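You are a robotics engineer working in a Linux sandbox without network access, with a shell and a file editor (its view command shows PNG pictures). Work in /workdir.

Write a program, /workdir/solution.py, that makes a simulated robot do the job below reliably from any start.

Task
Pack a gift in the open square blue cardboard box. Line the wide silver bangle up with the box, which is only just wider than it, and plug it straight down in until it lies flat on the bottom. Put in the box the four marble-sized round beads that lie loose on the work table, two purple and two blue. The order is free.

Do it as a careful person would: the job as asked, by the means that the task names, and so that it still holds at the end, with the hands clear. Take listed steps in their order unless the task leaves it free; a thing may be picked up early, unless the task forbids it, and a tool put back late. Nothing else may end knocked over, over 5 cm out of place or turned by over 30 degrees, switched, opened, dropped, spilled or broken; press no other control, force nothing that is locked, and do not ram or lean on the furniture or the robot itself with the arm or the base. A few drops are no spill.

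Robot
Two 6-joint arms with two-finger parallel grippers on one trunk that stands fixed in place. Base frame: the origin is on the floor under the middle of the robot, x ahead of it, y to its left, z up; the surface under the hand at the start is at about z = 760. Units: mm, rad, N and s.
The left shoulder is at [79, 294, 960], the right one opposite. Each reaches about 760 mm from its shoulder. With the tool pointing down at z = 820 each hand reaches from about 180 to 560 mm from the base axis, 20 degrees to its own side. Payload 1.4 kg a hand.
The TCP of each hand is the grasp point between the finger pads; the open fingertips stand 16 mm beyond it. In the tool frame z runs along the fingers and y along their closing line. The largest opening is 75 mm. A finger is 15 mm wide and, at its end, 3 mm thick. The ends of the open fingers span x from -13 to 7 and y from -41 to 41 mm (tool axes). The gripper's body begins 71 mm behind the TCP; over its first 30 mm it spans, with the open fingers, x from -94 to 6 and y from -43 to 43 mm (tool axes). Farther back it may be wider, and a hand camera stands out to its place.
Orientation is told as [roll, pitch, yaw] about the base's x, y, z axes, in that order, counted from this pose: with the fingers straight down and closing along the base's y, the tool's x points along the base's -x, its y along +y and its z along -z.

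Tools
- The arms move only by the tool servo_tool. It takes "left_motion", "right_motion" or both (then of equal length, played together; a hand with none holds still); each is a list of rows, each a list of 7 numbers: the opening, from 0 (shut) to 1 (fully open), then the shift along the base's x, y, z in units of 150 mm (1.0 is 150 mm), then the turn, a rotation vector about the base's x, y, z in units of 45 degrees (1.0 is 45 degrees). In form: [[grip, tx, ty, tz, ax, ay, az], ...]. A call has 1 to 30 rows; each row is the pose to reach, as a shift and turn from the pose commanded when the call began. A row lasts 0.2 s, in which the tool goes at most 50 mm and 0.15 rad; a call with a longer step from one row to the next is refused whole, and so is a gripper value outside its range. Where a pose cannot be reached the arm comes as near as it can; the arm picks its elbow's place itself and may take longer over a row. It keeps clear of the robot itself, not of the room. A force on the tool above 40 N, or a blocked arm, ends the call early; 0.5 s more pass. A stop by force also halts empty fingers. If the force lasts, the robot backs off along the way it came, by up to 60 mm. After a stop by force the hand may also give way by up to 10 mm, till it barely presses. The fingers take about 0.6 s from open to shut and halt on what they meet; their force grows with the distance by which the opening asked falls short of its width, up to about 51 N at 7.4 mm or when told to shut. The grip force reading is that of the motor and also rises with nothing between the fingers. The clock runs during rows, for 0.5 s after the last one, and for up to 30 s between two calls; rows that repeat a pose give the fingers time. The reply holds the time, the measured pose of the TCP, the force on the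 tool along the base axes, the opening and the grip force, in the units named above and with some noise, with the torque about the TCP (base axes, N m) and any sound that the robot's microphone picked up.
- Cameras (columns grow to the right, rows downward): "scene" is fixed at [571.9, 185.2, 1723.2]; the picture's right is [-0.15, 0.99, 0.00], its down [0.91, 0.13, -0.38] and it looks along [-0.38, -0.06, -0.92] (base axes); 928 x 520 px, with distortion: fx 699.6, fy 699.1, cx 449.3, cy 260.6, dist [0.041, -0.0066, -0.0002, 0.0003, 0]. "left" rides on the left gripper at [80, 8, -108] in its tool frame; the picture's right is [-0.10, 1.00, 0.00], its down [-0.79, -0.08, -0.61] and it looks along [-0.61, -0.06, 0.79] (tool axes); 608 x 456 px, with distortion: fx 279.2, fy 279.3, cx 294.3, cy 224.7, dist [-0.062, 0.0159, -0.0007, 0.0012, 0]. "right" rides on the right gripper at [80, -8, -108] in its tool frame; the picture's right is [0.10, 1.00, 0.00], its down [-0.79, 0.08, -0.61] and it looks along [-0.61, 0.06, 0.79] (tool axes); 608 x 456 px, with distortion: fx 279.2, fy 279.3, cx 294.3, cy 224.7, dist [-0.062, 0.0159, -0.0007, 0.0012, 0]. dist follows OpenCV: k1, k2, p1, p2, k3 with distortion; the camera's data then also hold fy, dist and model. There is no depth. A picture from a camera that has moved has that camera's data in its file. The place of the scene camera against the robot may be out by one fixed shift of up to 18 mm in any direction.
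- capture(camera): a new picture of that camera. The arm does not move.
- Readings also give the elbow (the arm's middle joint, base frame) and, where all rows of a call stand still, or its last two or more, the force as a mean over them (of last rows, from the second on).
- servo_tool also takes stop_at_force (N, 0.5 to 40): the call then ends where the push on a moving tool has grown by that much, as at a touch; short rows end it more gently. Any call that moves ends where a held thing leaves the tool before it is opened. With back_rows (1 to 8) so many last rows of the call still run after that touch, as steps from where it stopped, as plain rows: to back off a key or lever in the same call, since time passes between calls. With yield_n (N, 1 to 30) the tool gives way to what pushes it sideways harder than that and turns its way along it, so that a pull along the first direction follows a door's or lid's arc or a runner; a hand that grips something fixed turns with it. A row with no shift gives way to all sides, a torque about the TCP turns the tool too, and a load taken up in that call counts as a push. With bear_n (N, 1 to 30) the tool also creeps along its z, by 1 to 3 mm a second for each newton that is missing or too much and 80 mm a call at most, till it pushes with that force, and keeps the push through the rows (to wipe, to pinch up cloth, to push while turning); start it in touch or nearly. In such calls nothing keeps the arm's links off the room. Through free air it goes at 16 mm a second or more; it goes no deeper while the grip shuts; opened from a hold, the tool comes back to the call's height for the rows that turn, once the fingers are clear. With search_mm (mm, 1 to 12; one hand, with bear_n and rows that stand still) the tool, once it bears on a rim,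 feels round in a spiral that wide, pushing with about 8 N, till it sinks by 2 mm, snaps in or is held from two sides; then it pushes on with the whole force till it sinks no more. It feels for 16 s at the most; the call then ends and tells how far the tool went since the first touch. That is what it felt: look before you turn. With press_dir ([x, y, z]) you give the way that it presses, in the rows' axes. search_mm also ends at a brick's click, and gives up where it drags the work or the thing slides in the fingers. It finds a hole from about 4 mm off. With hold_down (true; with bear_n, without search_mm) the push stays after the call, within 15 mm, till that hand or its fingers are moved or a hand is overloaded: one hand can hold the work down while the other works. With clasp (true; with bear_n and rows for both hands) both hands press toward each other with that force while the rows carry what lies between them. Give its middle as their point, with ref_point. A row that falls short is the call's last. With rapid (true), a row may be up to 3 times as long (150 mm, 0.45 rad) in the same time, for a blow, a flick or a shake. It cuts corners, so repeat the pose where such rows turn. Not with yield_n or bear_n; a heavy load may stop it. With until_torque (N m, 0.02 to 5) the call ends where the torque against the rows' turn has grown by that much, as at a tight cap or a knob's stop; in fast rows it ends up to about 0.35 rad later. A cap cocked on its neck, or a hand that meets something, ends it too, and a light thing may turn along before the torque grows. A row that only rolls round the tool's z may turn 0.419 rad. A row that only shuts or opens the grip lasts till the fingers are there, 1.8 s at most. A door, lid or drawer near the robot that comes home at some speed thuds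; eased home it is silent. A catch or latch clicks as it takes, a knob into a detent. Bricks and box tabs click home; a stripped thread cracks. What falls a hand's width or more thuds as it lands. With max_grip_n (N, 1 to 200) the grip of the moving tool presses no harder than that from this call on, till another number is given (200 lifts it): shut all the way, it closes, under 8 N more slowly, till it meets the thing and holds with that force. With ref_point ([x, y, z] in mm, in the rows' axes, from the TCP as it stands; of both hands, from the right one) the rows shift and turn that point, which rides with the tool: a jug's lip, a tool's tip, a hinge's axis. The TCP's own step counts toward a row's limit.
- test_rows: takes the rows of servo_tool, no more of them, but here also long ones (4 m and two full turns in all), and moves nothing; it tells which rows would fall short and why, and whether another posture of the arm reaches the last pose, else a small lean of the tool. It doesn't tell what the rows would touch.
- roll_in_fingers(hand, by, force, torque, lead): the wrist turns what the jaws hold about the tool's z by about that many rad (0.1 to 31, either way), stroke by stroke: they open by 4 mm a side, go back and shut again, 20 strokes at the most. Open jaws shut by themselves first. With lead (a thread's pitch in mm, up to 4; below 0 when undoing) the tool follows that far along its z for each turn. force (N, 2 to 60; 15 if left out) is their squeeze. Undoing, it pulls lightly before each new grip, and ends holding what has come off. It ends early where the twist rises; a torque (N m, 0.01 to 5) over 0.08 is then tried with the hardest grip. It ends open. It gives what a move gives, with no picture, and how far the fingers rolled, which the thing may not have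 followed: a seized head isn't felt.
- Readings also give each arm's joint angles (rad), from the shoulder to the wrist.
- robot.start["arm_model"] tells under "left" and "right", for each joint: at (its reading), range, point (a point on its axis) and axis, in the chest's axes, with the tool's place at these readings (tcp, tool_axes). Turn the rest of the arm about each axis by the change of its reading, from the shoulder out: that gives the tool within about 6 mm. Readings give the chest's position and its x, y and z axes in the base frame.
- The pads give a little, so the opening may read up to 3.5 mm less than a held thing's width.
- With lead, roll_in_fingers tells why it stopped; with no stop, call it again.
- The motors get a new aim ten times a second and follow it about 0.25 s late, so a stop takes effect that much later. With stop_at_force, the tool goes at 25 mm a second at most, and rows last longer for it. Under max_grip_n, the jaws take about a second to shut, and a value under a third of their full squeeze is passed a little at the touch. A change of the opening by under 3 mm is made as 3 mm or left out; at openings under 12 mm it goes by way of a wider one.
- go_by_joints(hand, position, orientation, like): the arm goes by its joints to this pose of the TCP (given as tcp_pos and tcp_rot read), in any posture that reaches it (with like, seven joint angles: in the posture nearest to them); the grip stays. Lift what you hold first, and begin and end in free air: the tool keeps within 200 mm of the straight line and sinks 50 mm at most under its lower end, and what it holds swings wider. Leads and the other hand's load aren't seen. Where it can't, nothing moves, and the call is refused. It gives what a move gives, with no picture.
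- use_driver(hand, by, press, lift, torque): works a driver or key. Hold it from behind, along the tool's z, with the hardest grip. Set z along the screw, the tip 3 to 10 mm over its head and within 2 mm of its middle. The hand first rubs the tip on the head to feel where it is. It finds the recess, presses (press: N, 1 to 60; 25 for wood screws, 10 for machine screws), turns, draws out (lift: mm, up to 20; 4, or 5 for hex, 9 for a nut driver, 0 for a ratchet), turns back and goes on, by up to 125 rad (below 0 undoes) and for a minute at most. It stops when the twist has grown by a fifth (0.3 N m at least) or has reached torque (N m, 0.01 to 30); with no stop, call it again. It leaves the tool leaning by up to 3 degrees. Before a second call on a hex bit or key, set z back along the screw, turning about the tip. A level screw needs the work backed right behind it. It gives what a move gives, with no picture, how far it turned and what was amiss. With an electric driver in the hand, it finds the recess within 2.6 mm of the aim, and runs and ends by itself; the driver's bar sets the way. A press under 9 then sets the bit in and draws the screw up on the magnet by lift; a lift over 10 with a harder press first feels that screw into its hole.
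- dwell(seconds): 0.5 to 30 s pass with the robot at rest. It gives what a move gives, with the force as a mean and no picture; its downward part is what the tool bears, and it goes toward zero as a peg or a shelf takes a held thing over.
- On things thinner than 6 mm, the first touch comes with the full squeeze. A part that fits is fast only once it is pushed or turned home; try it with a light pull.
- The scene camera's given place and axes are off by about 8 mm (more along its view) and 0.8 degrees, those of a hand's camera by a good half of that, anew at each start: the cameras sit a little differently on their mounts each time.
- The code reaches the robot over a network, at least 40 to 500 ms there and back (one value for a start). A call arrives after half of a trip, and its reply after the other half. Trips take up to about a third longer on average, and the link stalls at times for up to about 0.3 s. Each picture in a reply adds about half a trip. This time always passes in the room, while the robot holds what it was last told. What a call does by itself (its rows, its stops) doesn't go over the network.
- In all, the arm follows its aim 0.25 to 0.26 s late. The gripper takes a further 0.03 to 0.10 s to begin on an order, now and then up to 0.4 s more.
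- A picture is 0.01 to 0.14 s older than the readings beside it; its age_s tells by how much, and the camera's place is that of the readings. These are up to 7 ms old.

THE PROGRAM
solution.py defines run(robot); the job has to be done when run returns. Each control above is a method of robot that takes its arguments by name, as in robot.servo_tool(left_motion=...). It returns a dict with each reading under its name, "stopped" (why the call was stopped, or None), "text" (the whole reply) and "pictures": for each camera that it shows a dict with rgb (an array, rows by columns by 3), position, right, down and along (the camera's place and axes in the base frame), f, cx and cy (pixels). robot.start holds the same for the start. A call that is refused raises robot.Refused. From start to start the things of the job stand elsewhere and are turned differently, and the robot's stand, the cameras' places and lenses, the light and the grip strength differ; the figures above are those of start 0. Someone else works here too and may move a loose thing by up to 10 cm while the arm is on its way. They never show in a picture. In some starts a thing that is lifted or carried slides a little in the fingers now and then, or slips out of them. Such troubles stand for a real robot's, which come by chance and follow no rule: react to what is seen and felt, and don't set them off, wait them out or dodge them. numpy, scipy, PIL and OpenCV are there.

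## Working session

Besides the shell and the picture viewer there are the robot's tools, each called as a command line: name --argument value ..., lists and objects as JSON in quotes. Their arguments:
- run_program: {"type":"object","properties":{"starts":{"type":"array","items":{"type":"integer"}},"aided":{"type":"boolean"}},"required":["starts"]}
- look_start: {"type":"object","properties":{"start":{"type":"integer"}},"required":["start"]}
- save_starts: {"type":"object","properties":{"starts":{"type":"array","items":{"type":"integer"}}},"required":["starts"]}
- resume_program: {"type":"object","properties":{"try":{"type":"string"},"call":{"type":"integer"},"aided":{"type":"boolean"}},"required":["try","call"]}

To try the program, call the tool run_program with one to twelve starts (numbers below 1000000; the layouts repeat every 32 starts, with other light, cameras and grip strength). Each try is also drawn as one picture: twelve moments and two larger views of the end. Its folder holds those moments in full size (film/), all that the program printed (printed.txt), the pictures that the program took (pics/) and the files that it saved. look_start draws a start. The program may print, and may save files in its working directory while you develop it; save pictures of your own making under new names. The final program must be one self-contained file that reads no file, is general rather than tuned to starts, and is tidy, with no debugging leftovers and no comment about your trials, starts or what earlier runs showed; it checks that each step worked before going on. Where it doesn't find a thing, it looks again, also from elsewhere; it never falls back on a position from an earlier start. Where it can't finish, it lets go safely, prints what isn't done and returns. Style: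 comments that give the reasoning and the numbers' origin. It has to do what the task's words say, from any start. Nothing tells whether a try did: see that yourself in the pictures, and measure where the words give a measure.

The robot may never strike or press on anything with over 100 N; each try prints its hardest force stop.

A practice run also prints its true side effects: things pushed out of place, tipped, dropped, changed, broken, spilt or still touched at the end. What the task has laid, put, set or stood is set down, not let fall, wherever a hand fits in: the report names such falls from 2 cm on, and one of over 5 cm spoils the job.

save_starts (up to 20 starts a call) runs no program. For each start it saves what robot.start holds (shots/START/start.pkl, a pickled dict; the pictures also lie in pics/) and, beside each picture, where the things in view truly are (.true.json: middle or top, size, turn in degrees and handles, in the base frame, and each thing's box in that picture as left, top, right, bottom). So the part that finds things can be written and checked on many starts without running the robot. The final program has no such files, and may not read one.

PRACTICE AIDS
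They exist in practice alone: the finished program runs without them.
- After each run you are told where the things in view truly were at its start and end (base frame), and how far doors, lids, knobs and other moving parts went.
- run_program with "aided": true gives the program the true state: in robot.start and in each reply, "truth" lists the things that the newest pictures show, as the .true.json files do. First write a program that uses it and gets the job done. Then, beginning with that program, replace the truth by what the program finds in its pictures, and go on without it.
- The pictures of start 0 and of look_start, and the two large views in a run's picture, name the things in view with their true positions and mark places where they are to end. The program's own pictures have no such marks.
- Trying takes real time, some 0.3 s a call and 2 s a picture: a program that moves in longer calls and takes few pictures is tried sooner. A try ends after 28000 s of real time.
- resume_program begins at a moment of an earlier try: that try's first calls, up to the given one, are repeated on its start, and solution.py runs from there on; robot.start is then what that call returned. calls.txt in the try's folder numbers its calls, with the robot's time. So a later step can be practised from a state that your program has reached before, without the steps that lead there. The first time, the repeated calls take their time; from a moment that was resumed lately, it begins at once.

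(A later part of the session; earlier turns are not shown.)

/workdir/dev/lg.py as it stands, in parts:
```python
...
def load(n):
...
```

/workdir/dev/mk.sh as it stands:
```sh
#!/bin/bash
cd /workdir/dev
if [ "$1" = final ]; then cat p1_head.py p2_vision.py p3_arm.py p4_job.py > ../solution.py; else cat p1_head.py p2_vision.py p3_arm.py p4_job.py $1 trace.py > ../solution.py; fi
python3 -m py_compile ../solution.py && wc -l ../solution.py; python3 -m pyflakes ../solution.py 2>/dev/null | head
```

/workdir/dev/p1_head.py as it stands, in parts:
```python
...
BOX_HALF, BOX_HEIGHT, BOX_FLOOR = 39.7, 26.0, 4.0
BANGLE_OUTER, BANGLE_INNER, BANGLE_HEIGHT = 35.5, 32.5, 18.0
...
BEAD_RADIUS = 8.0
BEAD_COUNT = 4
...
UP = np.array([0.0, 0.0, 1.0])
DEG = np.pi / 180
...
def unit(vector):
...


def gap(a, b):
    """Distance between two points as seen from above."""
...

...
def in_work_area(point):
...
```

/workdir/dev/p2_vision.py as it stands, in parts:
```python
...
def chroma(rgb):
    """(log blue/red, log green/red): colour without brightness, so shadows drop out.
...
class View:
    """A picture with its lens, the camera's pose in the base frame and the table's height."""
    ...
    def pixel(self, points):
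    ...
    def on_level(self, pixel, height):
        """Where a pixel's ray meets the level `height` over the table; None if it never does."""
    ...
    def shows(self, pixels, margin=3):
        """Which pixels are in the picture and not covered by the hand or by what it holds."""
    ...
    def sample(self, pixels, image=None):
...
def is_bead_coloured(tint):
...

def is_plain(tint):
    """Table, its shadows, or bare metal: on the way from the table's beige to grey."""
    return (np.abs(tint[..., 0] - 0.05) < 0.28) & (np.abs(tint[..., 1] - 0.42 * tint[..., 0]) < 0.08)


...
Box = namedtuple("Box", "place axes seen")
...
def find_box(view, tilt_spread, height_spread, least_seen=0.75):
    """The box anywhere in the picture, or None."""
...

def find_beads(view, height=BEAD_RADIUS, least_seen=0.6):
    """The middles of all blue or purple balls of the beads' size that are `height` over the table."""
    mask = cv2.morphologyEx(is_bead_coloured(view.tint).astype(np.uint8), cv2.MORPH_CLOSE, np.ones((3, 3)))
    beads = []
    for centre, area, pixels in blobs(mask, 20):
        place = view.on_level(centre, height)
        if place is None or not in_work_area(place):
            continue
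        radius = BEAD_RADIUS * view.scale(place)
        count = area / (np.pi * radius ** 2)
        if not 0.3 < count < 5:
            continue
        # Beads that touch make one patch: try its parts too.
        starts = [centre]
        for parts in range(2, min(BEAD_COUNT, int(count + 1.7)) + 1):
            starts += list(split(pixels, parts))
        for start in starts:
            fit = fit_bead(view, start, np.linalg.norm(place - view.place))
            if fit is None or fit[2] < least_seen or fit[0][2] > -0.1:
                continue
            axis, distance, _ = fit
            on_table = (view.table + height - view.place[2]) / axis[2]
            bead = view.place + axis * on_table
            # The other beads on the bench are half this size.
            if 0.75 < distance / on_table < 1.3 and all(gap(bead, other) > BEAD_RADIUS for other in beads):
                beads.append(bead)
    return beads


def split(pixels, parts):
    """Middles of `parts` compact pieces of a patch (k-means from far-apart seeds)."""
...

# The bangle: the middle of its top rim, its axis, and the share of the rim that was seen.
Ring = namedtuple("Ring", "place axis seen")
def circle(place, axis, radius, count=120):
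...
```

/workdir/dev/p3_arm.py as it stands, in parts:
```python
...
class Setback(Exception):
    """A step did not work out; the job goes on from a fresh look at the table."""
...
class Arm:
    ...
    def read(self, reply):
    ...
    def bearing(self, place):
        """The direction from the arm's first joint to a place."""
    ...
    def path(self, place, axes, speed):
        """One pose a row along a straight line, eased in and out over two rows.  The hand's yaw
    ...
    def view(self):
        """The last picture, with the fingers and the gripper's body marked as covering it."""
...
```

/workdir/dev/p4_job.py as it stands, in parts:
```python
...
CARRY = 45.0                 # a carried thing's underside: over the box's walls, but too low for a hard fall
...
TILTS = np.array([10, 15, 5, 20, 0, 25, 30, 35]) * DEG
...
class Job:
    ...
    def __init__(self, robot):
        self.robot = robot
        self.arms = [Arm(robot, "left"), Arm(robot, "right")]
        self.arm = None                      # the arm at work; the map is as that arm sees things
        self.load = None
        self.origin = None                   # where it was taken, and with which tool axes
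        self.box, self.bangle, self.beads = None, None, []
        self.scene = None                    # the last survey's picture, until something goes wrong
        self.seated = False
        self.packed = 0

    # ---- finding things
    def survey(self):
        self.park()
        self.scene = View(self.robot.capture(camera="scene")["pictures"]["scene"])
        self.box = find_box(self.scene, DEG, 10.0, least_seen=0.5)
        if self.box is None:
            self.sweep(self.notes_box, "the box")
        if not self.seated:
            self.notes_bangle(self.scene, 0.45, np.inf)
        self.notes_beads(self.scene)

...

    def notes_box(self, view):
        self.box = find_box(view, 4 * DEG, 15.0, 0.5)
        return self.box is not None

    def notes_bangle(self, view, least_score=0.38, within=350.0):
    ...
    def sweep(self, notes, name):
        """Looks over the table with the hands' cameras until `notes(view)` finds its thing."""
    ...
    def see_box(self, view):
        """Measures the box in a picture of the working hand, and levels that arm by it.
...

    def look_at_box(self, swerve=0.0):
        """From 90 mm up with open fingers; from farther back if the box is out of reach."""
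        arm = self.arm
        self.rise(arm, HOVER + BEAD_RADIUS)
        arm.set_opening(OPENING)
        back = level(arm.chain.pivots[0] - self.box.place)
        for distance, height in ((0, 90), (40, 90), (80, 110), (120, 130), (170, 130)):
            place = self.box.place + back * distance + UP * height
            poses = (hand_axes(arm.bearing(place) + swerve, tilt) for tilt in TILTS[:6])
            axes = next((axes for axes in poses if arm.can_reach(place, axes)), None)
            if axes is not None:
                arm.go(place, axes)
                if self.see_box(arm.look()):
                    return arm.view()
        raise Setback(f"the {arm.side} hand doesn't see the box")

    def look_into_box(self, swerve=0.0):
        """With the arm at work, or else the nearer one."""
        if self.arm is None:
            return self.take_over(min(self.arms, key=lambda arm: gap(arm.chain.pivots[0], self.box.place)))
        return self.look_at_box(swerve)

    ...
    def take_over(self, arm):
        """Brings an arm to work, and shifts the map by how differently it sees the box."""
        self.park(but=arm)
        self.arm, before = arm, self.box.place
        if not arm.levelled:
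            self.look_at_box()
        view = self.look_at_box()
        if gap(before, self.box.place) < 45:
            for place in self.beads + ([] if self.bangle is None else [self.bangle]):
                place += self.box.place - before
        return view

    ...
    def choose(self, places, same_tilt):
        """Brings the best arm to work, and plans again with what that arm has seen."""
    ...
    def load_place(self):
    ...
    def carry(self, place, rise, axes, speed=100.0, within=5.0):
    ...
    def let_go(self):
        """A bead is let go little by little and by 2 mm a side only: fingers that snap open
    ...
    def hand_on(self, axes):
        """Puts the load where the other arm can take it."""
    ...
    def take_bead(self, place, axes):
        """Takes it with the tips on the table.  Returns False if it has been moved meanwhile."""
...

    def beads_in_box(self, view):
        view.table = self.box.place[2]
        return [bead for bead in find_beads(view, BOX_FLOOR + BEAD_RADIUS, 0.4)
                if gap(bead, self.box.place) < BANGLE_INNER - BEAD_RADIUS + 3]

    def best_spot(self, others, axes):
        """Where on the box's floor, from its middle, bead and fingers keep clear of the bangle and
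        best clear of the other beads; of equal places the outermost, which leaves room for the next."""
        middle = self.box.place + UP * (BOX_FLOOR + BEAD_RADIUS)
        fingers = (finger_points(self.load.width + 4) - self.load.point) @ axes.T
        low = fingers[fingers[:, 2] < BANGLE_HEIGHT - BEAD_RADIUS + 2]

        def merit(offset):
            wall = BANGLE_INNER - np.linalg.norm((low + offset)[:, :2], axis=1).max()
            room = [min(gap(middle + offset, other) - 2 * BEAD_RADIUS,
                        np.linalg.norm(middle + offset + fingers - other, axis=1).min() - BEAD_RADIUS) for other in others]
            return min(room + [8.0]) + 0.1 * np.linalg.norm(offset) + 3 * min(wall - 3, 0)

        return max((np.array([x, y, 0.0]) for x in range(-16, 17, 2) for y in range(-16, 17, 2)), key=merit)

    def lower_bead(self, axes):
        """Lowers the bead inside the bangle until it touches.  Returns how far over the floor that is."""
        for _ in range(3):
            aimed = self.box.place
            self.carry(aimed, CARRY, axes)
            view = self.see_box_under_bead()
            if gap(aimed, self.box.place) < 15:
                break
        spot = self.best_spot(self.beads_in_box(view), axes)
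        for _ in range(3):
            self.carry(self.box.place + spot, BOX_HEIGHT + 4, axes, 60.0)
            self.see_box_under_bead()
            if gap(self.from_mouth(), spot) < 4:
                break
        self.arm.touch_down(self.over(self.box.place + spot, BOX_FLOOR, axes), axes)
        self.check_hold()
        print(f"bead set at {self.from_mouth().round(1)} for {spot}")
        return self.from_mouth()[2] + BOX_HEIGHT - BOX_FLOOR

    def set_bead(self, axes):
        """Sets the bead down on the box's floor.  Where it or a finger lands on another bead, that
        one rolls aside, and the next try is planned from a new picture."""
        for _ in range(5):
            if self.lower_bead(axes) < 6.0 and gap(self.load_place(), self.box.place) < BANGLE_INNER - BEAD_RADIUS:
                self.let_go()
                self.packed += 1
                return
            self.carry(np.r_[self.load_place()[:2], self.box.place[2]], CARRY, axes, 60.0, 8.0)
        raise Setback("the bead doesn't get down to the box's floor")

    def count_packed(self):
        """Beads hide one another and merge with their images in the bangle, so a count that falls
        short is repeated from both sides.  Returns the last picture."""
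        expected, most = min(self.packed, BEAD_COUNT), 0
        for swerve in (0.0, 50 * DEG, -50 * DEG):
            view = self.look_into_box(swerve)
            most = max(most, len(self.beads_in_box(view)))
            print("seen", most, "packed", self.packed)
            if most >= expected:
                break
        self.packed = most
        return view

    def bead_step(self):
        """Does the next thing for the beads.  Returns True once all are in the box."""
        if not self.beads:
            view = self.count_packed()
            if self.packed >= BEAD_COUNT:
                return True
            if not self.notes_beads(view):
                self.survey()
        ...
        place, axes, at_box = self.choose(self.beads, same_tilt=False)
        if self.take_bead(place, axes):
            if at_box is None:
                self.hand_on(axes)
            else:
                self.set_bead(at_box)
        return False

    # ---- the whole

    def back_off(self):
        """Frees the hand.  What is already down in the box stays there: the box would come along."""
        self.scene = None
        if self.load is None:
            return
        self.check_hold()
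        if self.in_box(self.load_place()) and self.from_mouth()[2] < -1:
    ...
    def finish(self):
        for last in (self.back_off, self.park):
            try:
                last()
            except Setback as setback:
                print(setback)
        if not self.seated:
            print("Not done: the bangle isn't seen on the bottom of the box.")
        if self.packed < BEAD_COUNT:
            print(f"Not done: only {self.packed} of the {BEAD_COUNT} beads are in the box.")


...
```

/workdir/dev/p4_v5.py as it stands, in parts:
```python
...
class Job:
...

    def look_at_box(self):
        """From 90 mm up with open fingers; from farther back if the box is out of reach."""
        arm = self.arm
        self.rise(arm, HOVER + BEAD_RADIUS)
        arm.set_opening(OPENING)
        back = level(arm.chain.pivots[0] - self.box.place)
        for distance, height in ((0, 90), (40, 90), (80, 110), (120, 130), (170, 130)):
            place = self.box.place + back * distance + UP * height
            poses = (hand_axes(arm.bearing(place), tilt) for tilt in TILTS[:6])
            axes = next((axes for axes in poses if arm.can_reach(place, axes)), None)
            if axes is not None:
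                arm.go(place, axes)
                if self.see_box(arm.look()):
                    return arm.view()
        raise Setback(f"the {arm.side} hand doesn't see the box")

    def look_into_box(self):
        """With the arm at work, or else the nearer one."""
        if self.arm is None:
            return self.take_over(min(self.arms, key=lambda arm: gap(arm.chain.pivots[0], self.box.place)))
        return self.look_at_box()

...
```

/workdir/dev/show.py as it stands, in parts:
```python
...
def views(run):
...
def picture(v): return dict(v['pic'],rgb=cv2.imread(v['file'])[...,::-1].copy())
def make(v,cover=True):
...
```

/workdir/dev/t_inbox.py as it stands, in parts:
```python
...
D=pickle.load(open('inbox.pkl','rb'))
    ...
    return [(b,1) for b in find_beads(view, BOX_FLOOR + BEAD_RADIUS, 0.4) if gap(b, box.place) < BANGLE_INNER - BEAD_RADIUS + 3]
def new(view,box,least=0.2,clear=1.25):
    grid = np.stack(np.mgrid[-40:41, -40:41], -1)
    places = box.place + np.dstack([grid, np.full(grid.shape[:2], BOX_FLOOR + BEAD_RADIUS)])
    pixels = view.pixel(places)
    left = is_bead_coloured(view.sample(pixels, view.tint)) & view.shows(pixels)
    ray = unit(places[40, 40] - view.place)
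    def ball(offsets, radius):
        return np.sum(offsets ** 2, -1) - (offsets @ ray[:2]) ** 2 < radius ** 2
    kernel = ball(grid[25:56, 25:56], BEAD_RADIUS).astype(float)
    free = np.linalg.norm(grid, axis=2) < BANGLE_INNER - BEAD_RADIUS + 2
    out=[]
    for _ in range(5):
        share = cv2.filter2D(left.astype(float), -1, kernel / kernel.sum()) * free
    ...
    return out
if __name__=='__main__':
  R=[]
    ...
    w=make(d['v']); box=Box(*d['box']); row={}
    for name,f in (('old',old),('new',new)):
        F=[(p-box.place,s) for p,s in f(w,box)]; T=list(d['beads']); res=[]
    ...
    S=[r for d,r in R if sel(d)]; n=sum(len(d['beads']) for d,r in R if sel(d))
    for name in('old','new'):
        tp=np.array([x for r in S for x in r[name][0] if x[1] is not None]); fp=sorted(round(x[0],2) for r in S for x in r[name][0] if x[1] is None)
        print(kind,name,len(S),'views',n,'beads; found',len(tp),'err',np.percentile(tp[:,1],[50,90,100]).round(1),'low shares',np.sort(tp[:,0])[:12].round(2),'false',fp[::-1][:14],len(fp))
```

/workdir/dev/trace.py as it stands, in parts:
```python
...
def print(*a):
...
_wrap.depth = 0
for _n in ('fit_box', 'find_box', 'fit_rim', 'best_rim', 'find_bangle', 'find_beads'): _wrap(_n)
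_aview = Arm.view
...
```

View /workdir/dev/v.png

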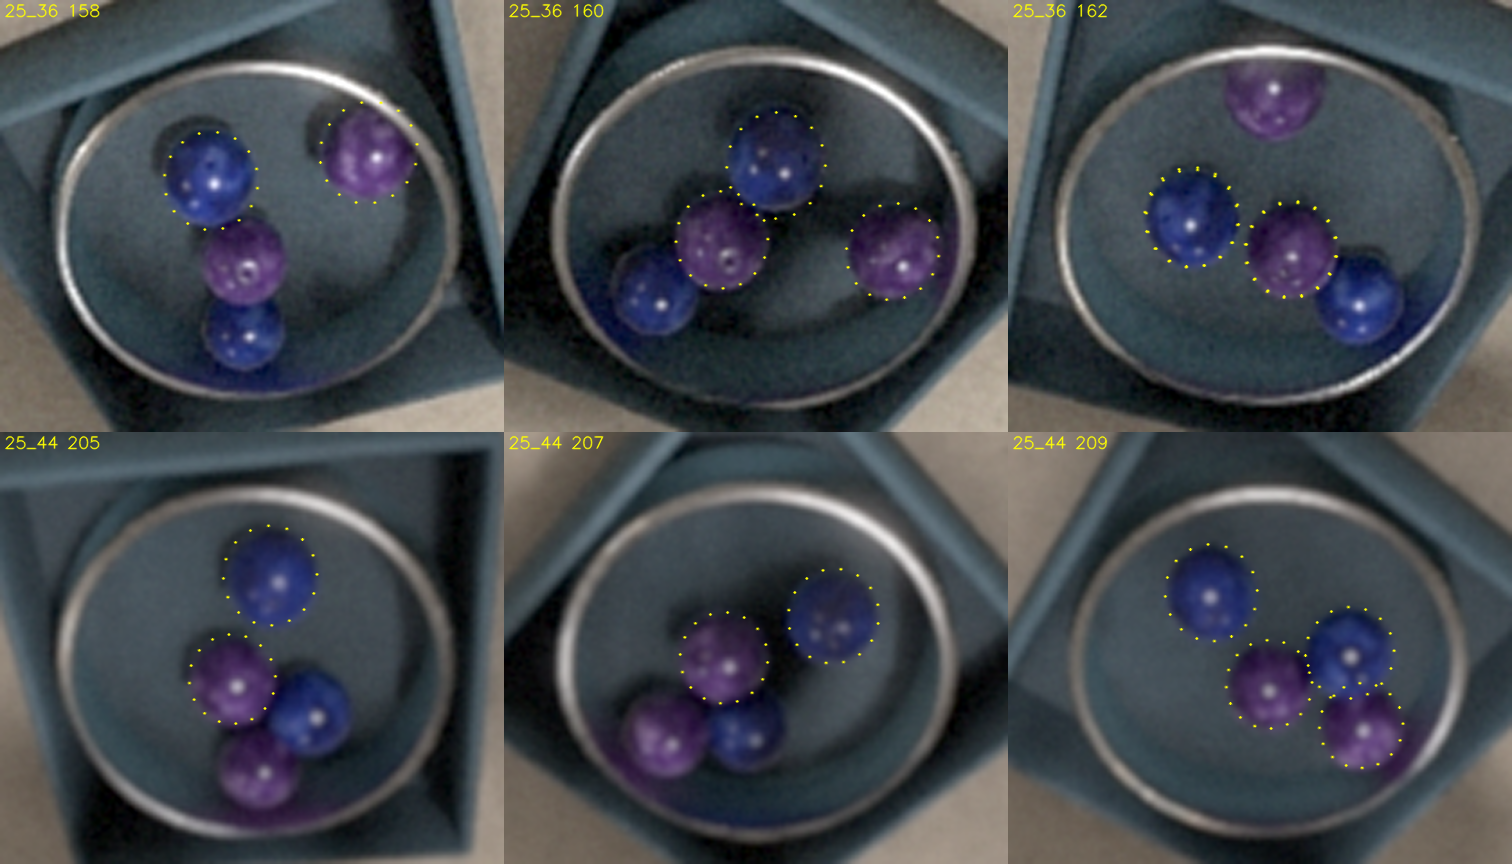

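```bash
cd /workdir/dev; python3 - <<'E'
from t_inbox import *
G=[]
for d in D[::2]:
    w=make(d['v']); box=Box(*d['box'])
    for p,s in new(w,box):
        if s>0.8: G.append(np.median(w.sample(w.pixel(circle(p,UP,4,12)),w.tint),0))
G=np.array(G); print(np.histogram(G[:,1],np.arange(-.8,1.3,.1)))
E
python3 - <<'E'
s=open('/workdir/dev/t_inbox.py').read()
a=s.index('def new('); b=s.index("if __name__")
s=s[:a]+'''def new(view,box,least=0.15):
    grid = np.stack(np.mgrid[-40:41, -40:41], -1)
    places = box.place + np.dstack([grid, np.full(grid.shape[:2], BOX_FLOOR + BEAD_RADIUS)])
    pixels = view.pixel(places)
    tint = view.sample(pixels, view.tint)
    coloured = is_bead_coloured(tint) & view.shows(pixels)
    ray = unit(places[40, 40] - view.place)
    def ball(offsets, radius):
        return np.sum(offsets ** 2, -1) - (offsets @ ray[:2]) ** 2 < radius ** 2
    kernel = ball(grid[25:56, 25:56], BEAD_RADIUS).astype(float)
    inside = np.linalg.norm(grid, axis=2) < BANGLE_INNER - BEAD_RADIUS + 2
    out=[]
    for left in (coloured & (tint[..., 1] < 0.2), coloured & (tint[..., 1] >= 0.2)):
        for _ in range(2):
            share = cv2.filter2D(left.astype(float), -1, kernel / kernel.sum()) * inside
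            best = np.unravel_index(np.argmax(share), share.shape)
            if share[best] < least: break
            out.append((places[best], share[best]))
            left &= ~ball(grid - grid[best], BEAD_RADIUS + 2)
    return out
'''+s[b:]
s=s.replace("for name,f in (('old',old),('new',new))","for name,f in (('new',new),)").replace("for name in('old','new')","for name in('new',)").replace("round(x[0],2)","round(float(x[0]),2)")
open('/workdir/dev/t_inbox.py','w').write(s)
E
python3 t_inbox.py
```

```text
(array([ 0,  0,  0,  7, 49,  9,  0,  0,  1,  4, 22, 49,  7,  0,  0,  0,  0,
        0,  0,  0]), array([-8.00000000e-01, -7.00000000e-01, -6.00000000e-01, -5.00000000e-01,
       -4.00000000e-01, -3.00000000e-01, -2.00000000e-01, -1.00000000e-01,
       -2.22044605e-16,  1.00000000e-01,  2.00000000e-01,  3.00000000e-01,
        4.00000000e-01,  5.00000000e-01,  6.00000000e-01,  7.00000000e-01,
        8.00000000e-01,  9.00000000e-01,  1.00000000e+00,  1.10000000e+00,
        1.20000000e+00]))
open new 144 views 207 beads; found 203 err [1.4 3.  5.8] low shares [0.19 0.19 0.19 0.19 0.21 0.27 0.3  0.31 0.35 0.41 0.41 0.46] false [0.79, 0.73, 0.65, 0.62, 0.51, 0.48, 0.44, 0.41, 0.35, 0.32, 0.31, 0.28, 0.22, 0.16] 14
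held new 192 views 336 beads; found 293 err [1.4 3.5 7.6] low shares [0.15 0.16 0.16 0.17 0.17 0.19 0.19 0.19 0.19 0.19 0.19 0.2 ] false [0.83, 0.77, 0.75, 0.71, 0.71, 0.68, 0.67, 0.64, 0.64, 0.63, 0.63, 0.62, 0.56, 0.55] 29
scene new 6 views 10 beads; found 10 err [0.5 1.5 2.2] low shares [0.69 0.81 0.84 0.92 0.92 0.93 0.96 0.96 0.98 0.99] false [] 0
```

```bash
cd /workdir/dev; sed -i 's/tint\[..., 1\] < 0.2/tint[..., 1] < -0.05/; s/tint\[..., 1\] >= 0.2/tint[..., 1] >= -0.05/' t_inbox.py; python3 t_inbox.py; python3 - <<'E'
import pickle,numpy as np
R=pickle.load(open('/workdir/dev/inbox_res.pkl','rb'))
for d,r in R:
    res,miss=r['new']
    if (not d['held'] and (miss or any(e is None or s<0.45 for s,e in res))) or any(e is None for s,e in res):
        print(d['run'],d['n'],d['held'],[(round(float(s),2),e and round(e,1)) for s,e in res],miss)
E
```

```text
open new 144 views 207 beads; found 204 err [1.4 2.8 6.1] low shares [0.19 0.28 0.31 0.44 0.47 0.48 0.5  0.5  0.52 0.56 0.57 0.58] false [] 0
held new 192 views 336 beads; found 293 err [1.4 3.6 7.8] low shares [0.15 0.17 0.19 0.2  0.2  0.21 0.22 0.22 0.22 0.23 0.25 0.25] false [0.19, 0.18, 0.18, 0.17] 4
scene new 6 views 10 beads; found 10 err [1.2 1.5 2.2] low shares [0.64 0.71 0.8  0.82 0.89 0.95 0.97 0.98 0.99 1.  ] false [] 0
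25_33 85 True [(0.32, 2.2), (0.18, None)] 0
25_46 133 False [(0.28, 6.1), (0.78, 4.0)] 0
25_46 153 True [(0.78, 1.0), (0.18, None)] 1
25_46 160 True [(0.78, 1.4), (0.19, None)] 1
25_46 198 False [(0.31, 1.0), (0.19, 5.0)] 1
25_46 233 True [(0.45, 2.8), (0.17, None)] 2
25_47 103 False [(0.44, 0.0), (0.86, 0.0)] 0
25_47 185 False [(0.5, 3.6)] 2
```

```bash
cd /workdir/dev; cp p2_vision.py p2_v5.py; python3 - <<'E'
s=open('p2_vision.py').read()
s=s.replace('''def is_plain(tint):''','''def is_purple(tint):
    """Of the beads, the purple ones have about -0.35 of green, the blue ones +0.3."""
    return tint[..., 1] < -0.05


def is_plain(tint):''')
s=s.replace('''def find_beads(view, height=BEAD_RADIUS, least_seen=0.6):
    """The middles of all blue or purple balls of the beads' size that are `height` over the table."""''','''def find_beads(view, least_seen=0.6):
    """The middles of all blue or purple balls of the beads' size that lie on the table."""''')
s=s.replace("place = view.on_level(centre, height)\n        if place is None or not in_work_area(place):\n            continue\n        radius","place = view.on_level(centre, BEAD_RADIUS)\n        if place is None or not in_work_area(place):\n            continue\n        radius")
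s=s.replace("on_table = (view.table + height - view.place[2]) / axis[2]","on_table = (view.table + BEAD_RADIUS - view.place[2]) / axis[2]")
s=s.replace('''# The bangle: the middle of its top rim''','''def find_packed(view, box):
    """The middles of the beads inside the bangle, two of each colour at most.

    They merge with one another and with their images in its wall, so outlines fail here.  In a
    map of their level, this takes the place where a ball covers most of one colour, then the next."""
    grid = np.stack(np.mgrid[-40:41, -40:41], -1)
    places = box.place + np.dstack([grid, np.full(grid.shape[:2], BOX_FLOOR + BEAD_RADIUS)])
    pixels, ray = view.pixel(places), unit(places[40, 40] - view.place)
    tint = view.sample(pixels, view.tint)
    coloured = is_bead_coloured(tint) & view.shows(pixels)
    inside = np.linalg.norm(grid, axis=2) < BANGLE_INNER - BEAD_RADIUS + 2

    def ball(offsets, radius):
        return np.sum(offsets ** 2, -1) - (offsets @ ray[:2]) ** 2 < radius ** 2

    kernel, beads = ball(grid[25:56, 25:56], BEAD_RADIUS), []
    for left in (coloured & is_purple(tint), coloured & ~is_purple(tint)):
        for _ in range(BEAD_COUNT // 2):
            share = cv2.filter2D(left.astype(float), -1, kernel / kernel.sum()) * inside
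            best = np.unravel_index(np.argmax(share), share.shape)
            # The wall hides up to two thirds of a bead; a mirror image fills a fifth of one.
            if share[best] > 0.3:
                beads.append(places[best])
                left &= ~ball(grid - grid[best], BEAD_RADIUS + 2)
    return beads


# The bangle: the middle of its top rim''')
open('p2_vision.py','w').write(s)

s=open('p4_job.py').read()
s=s.replace("        self.packed = 0\n","        self.packed = []                     # the beads last seen in the box, from its middle\n")
s=s.replace('''        self.box = find_box(self.scene, DEG, 10.0, least_seen=0.5)
        if self.box is None:
            self.sweep(self.notes_box, "the box")
''','''        if not self.notes_box(self.scene, DEG, 10.0):
            self.sweep(self.notes_box, "the box")
''')
s=s.replace('''    def notes_box(self, view):
        self.box = find_box(view, 4 * DEG, 15.0, 0.5)
        return self.box is not None
''','''    def notes_box(self, view, tilt_spread=4 * DEG, height_spread=15.0):
        box = find_box(view, tilt_spread, height_spread, 0.5)
        if box is not None:
            self.box = box
            self.note_packed(view)
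        return box is not None

    def note_packed(self, view):
        self.packed = [bead - self.box.place for bead in find_packed(view, self.box)]
''')
s=s.replace('''    def look_at_box(self, swerve=0.0):''','''    def look_at_box(self):''')
s=s.replace("arm.bearing(place) + swerve, tilt) for tilt in TILTS[:6])","arm.bearing(place), tilt) for tilt in TILTS[:6])")
s=s.replace("def look_into_box(self, swerve=0.0):","def look_into_box(self):").replace("self.look_at_box(swerve)","self.look_at_box()")
s=s.replace('''                if self.see_box(arm.look()):
                    return arm.view()
''','''                if self.see_box(arm.look()):
                    view = arm.view()
                    self.note_packed(view)
                    return view
''')
a=s.index('    def beads_in_box(self'); b=s.index('    def best_spot(')
s=s[:a]+s[b:]
s=s.replace('''        spot = self.best_spot(self.beads_in_box(view), axes)
''','''        hidden = [bead for bead in (self.box.place + each for each in self.packed) if not view.shows(view.pixel(bead))]
        spot = self.best_spot(find_packed(view, self.box) + hidden, axes)
''')
a=s.index('    def set_bead(self'); b=s.index('    # ---- the whole')
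s=s[:a]+'''    def set_bead(self, axes):
        """Sets the bead down on the box's floor.  Where it or a finger lands on another bead, that
        one rolls aside, and the next try is planned from a new picture."""
        for _ in range(5):
            if self.lower_bead(axes) < 6.0 and gap(self.load_place(), self.box.place) < BANGLE_INNER - BEAD_RADIUS:
                before = len(self.packed)
                self.let_go()
                self.look_at_box()
                print("packed", len(self.packed))
                if len(self.packed) <= before:
                    raise Setback("the hand's camera doesn't see one more bead in the box")
                return
            self.carry(np.r_[self.load_place()[:2], self.box.place[2]], CARRY, axes, 60.0, 8.0)
        raise Setback("the bead doesn't get down to the box's floor")

    def bead_step(self):
        """Does the next thing for the beads.  Returns True once all are seen in the box."""
        for look in (self.survey, self.look_into_box, lambda: self.sweep(self.notes_beads, "a bead")):
            if not self.beads and len(self.packed) < BEAD_COUNT:
                look()
        if len(self.packed) == BEAD_COUNT:
            return True
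        place, axes, at_box = self.choose(self.beads, same_tilt=False)
        if self.take_bead(place, axes):
            if at_box is None:
                self.hand_on(axes)
            else:
                self.set_bead(at_box)
        return False

'''+s[b:]
s=s.replace('''        if self.packed < BEAD_COUNT:
            print(f"Not done: only {self.packed} of the {BEAD_COUNT} beads are in the box.")''','''        if len(self.packed) < BEAD_COUNT:
            print(f"Not done: only {len(self.packed)} of the {BEAD_COUNT} beads are seen in the box.")''')
open('p4_job.py','w').write(s)
s=open('trace.py').read()
s=s.replace("'find_bangle', 'find_beads')","'find_bangle', 'find_beads', 'find_packed')")
open('trace.py','w').write(s)
E
./mk.sh; grep -n "self.box is None\|self.box = None\|self.box," p4_job.py
```

```text
1563 ../solution.py
70:        self.box, self.bangle, self.beads = None, None, []
```

```bash
cd /workdir/dev; cat > t_slip.py <<'E'
from show import *
import os
for d in sorted(glob.glob('/workdir/runs/0*_start*')):
    name=os.path.basename(d); r=int(name[:3])
    if r<int(sys.argv[1]) or r in(22,23,24) or not os.path.exists(d+'/trace.pkl'): continue
    run=f'{r}_{name.split("start")[1]}'; V,log=views(run); out=[]; last=None
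    for n,v in sorted(V.items()):
        i=v['info']
        if not i or not 11<i['width']<18.5: last=None; continue
        w=View(picture(v),i['mount'][0],i['mount'][1]); w.tint=chroma(cv2.GaussianBlur(w.image,(0,0),.8))-make(v).table_tint
        g=np.mgrid[-14:14:.5,-8:24:.5].reshape(2,-1).T; P=np.c_[g[:,0],0*g[:,0],g[:,1]]
        # rim of the held bead nearest the camera's side: extent of colour along the middle line
        ts=np.arange(-25,25,.25); ray=unit(np.array([0,0,8.])-i['mount'][0]); across=unit(np.cross(ray,[0,1,0]))
        m=is_bead_coloured(w.sample(w.pixel(np.array([0,0,8.])+ts[:,None]*across),w.tint))
        k=np.nonzero(m&(np.abs(ts)<14))[0]
        if last is None: out.append([])
        out[-1].append(f'{ts[k].min():.0f}:{ts[k].max():.0f}' if len(k) else '-'); last=n
    if out: print(run,' | '.join(' '.join(o[:4]) for o in out))
E
python3 t_slip.py 15
```

```text
16_0 -8:5 -7:5 | -10:3 -10:3 | -10:4 -14:8 | -8:2 -8:3
17_2 -8:3 -8:3 | -8:5 -8:4 | -8:3 -3:0 | -9:5 -14:5
17_3 -10:5 -10:6 | -7:6 -8:6 | -14:6 -10:9 -9:8 | -14:4 -10:7
17_4 -7:5 -7:4 | -6:6 -6:6 -6:6 | -8:5 -8:4 | -12:0 -12:1
17_5 -8:5 -8:5 | -7:6 -7:6 | -14:4 -13:8 | -9:3 -10:3
20_38 -8:4 -8:4 | -7:6 -7:6 | -9:3 -9:3 | -9:2 -10:2
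20_39 -8:5 -8:5 | -8:4 -8:4 | -8:6 -7:6 | -6:6 -7:6 -6:6 -7:6
20_40 -6:7 -6:7 | -14:5 -10:14 | -5:3 -6:0 | -8:4 -8:4 -13:4 -14:5
20_41 -6:6 -6:6 | -6:6 -7:6 | -14:6 -14:6 | -14:5 -9:10
20_42 -7:4 -7:4 | -10:2 -9:14 | -10:2 -10:-1 | -8:4 -14:4 -14:4 -10:4
20_43 -8:4 -8:4 | -6:5 -6:5 | -14:5 -8:5 -12:5 -14:5 | -14:7 -5:7
25_32 -8:4 -8:4 | -9:3 -10:3 | -10:4 -14:4 -14:5 -8:5 | -10:3 -14:4 -10:2 -14:4
25_33 -7:4 -8:4 | -8:5 -8:14 | -8:4 -8:5 | -14:5 -11:10 -14:5 -14:5
25_35 -8:4 -8:4 | -9:5 -9:5 | -14:4 -9:4 | -9:4 -8:4
25_36 -8:5 -8:5 | -6:6 -6:6 | -14:6 -6:12 -11:6 | -14:4 -8:4 -14:3 -14:4
25_37 -8:4 -8:5 | -14:5 -8:5 | -14:4 -14:8 | -6:4 -11:4
25_44 -6:5 -6:5 | -7:4 -8:4 | -14:5 -14:5 -14:5 -13:5 | -14:4 -14:14 -14:4 -8:14
25_45 -8:6 -8:6 | -10:5 -10:5 | -14:4 -10:6 | -14:6 -9:14
25_46 -10:4 -10:4 | -11:4 -11:4 | -10:5 -14:9 -14:5 -14:8 | -9:6 -14:6 -14:6 -14:6
25_47 -7:5 -6:4 | -10:2 -10:12 | -10:2 -11:2 | -14:4 -7:4
```

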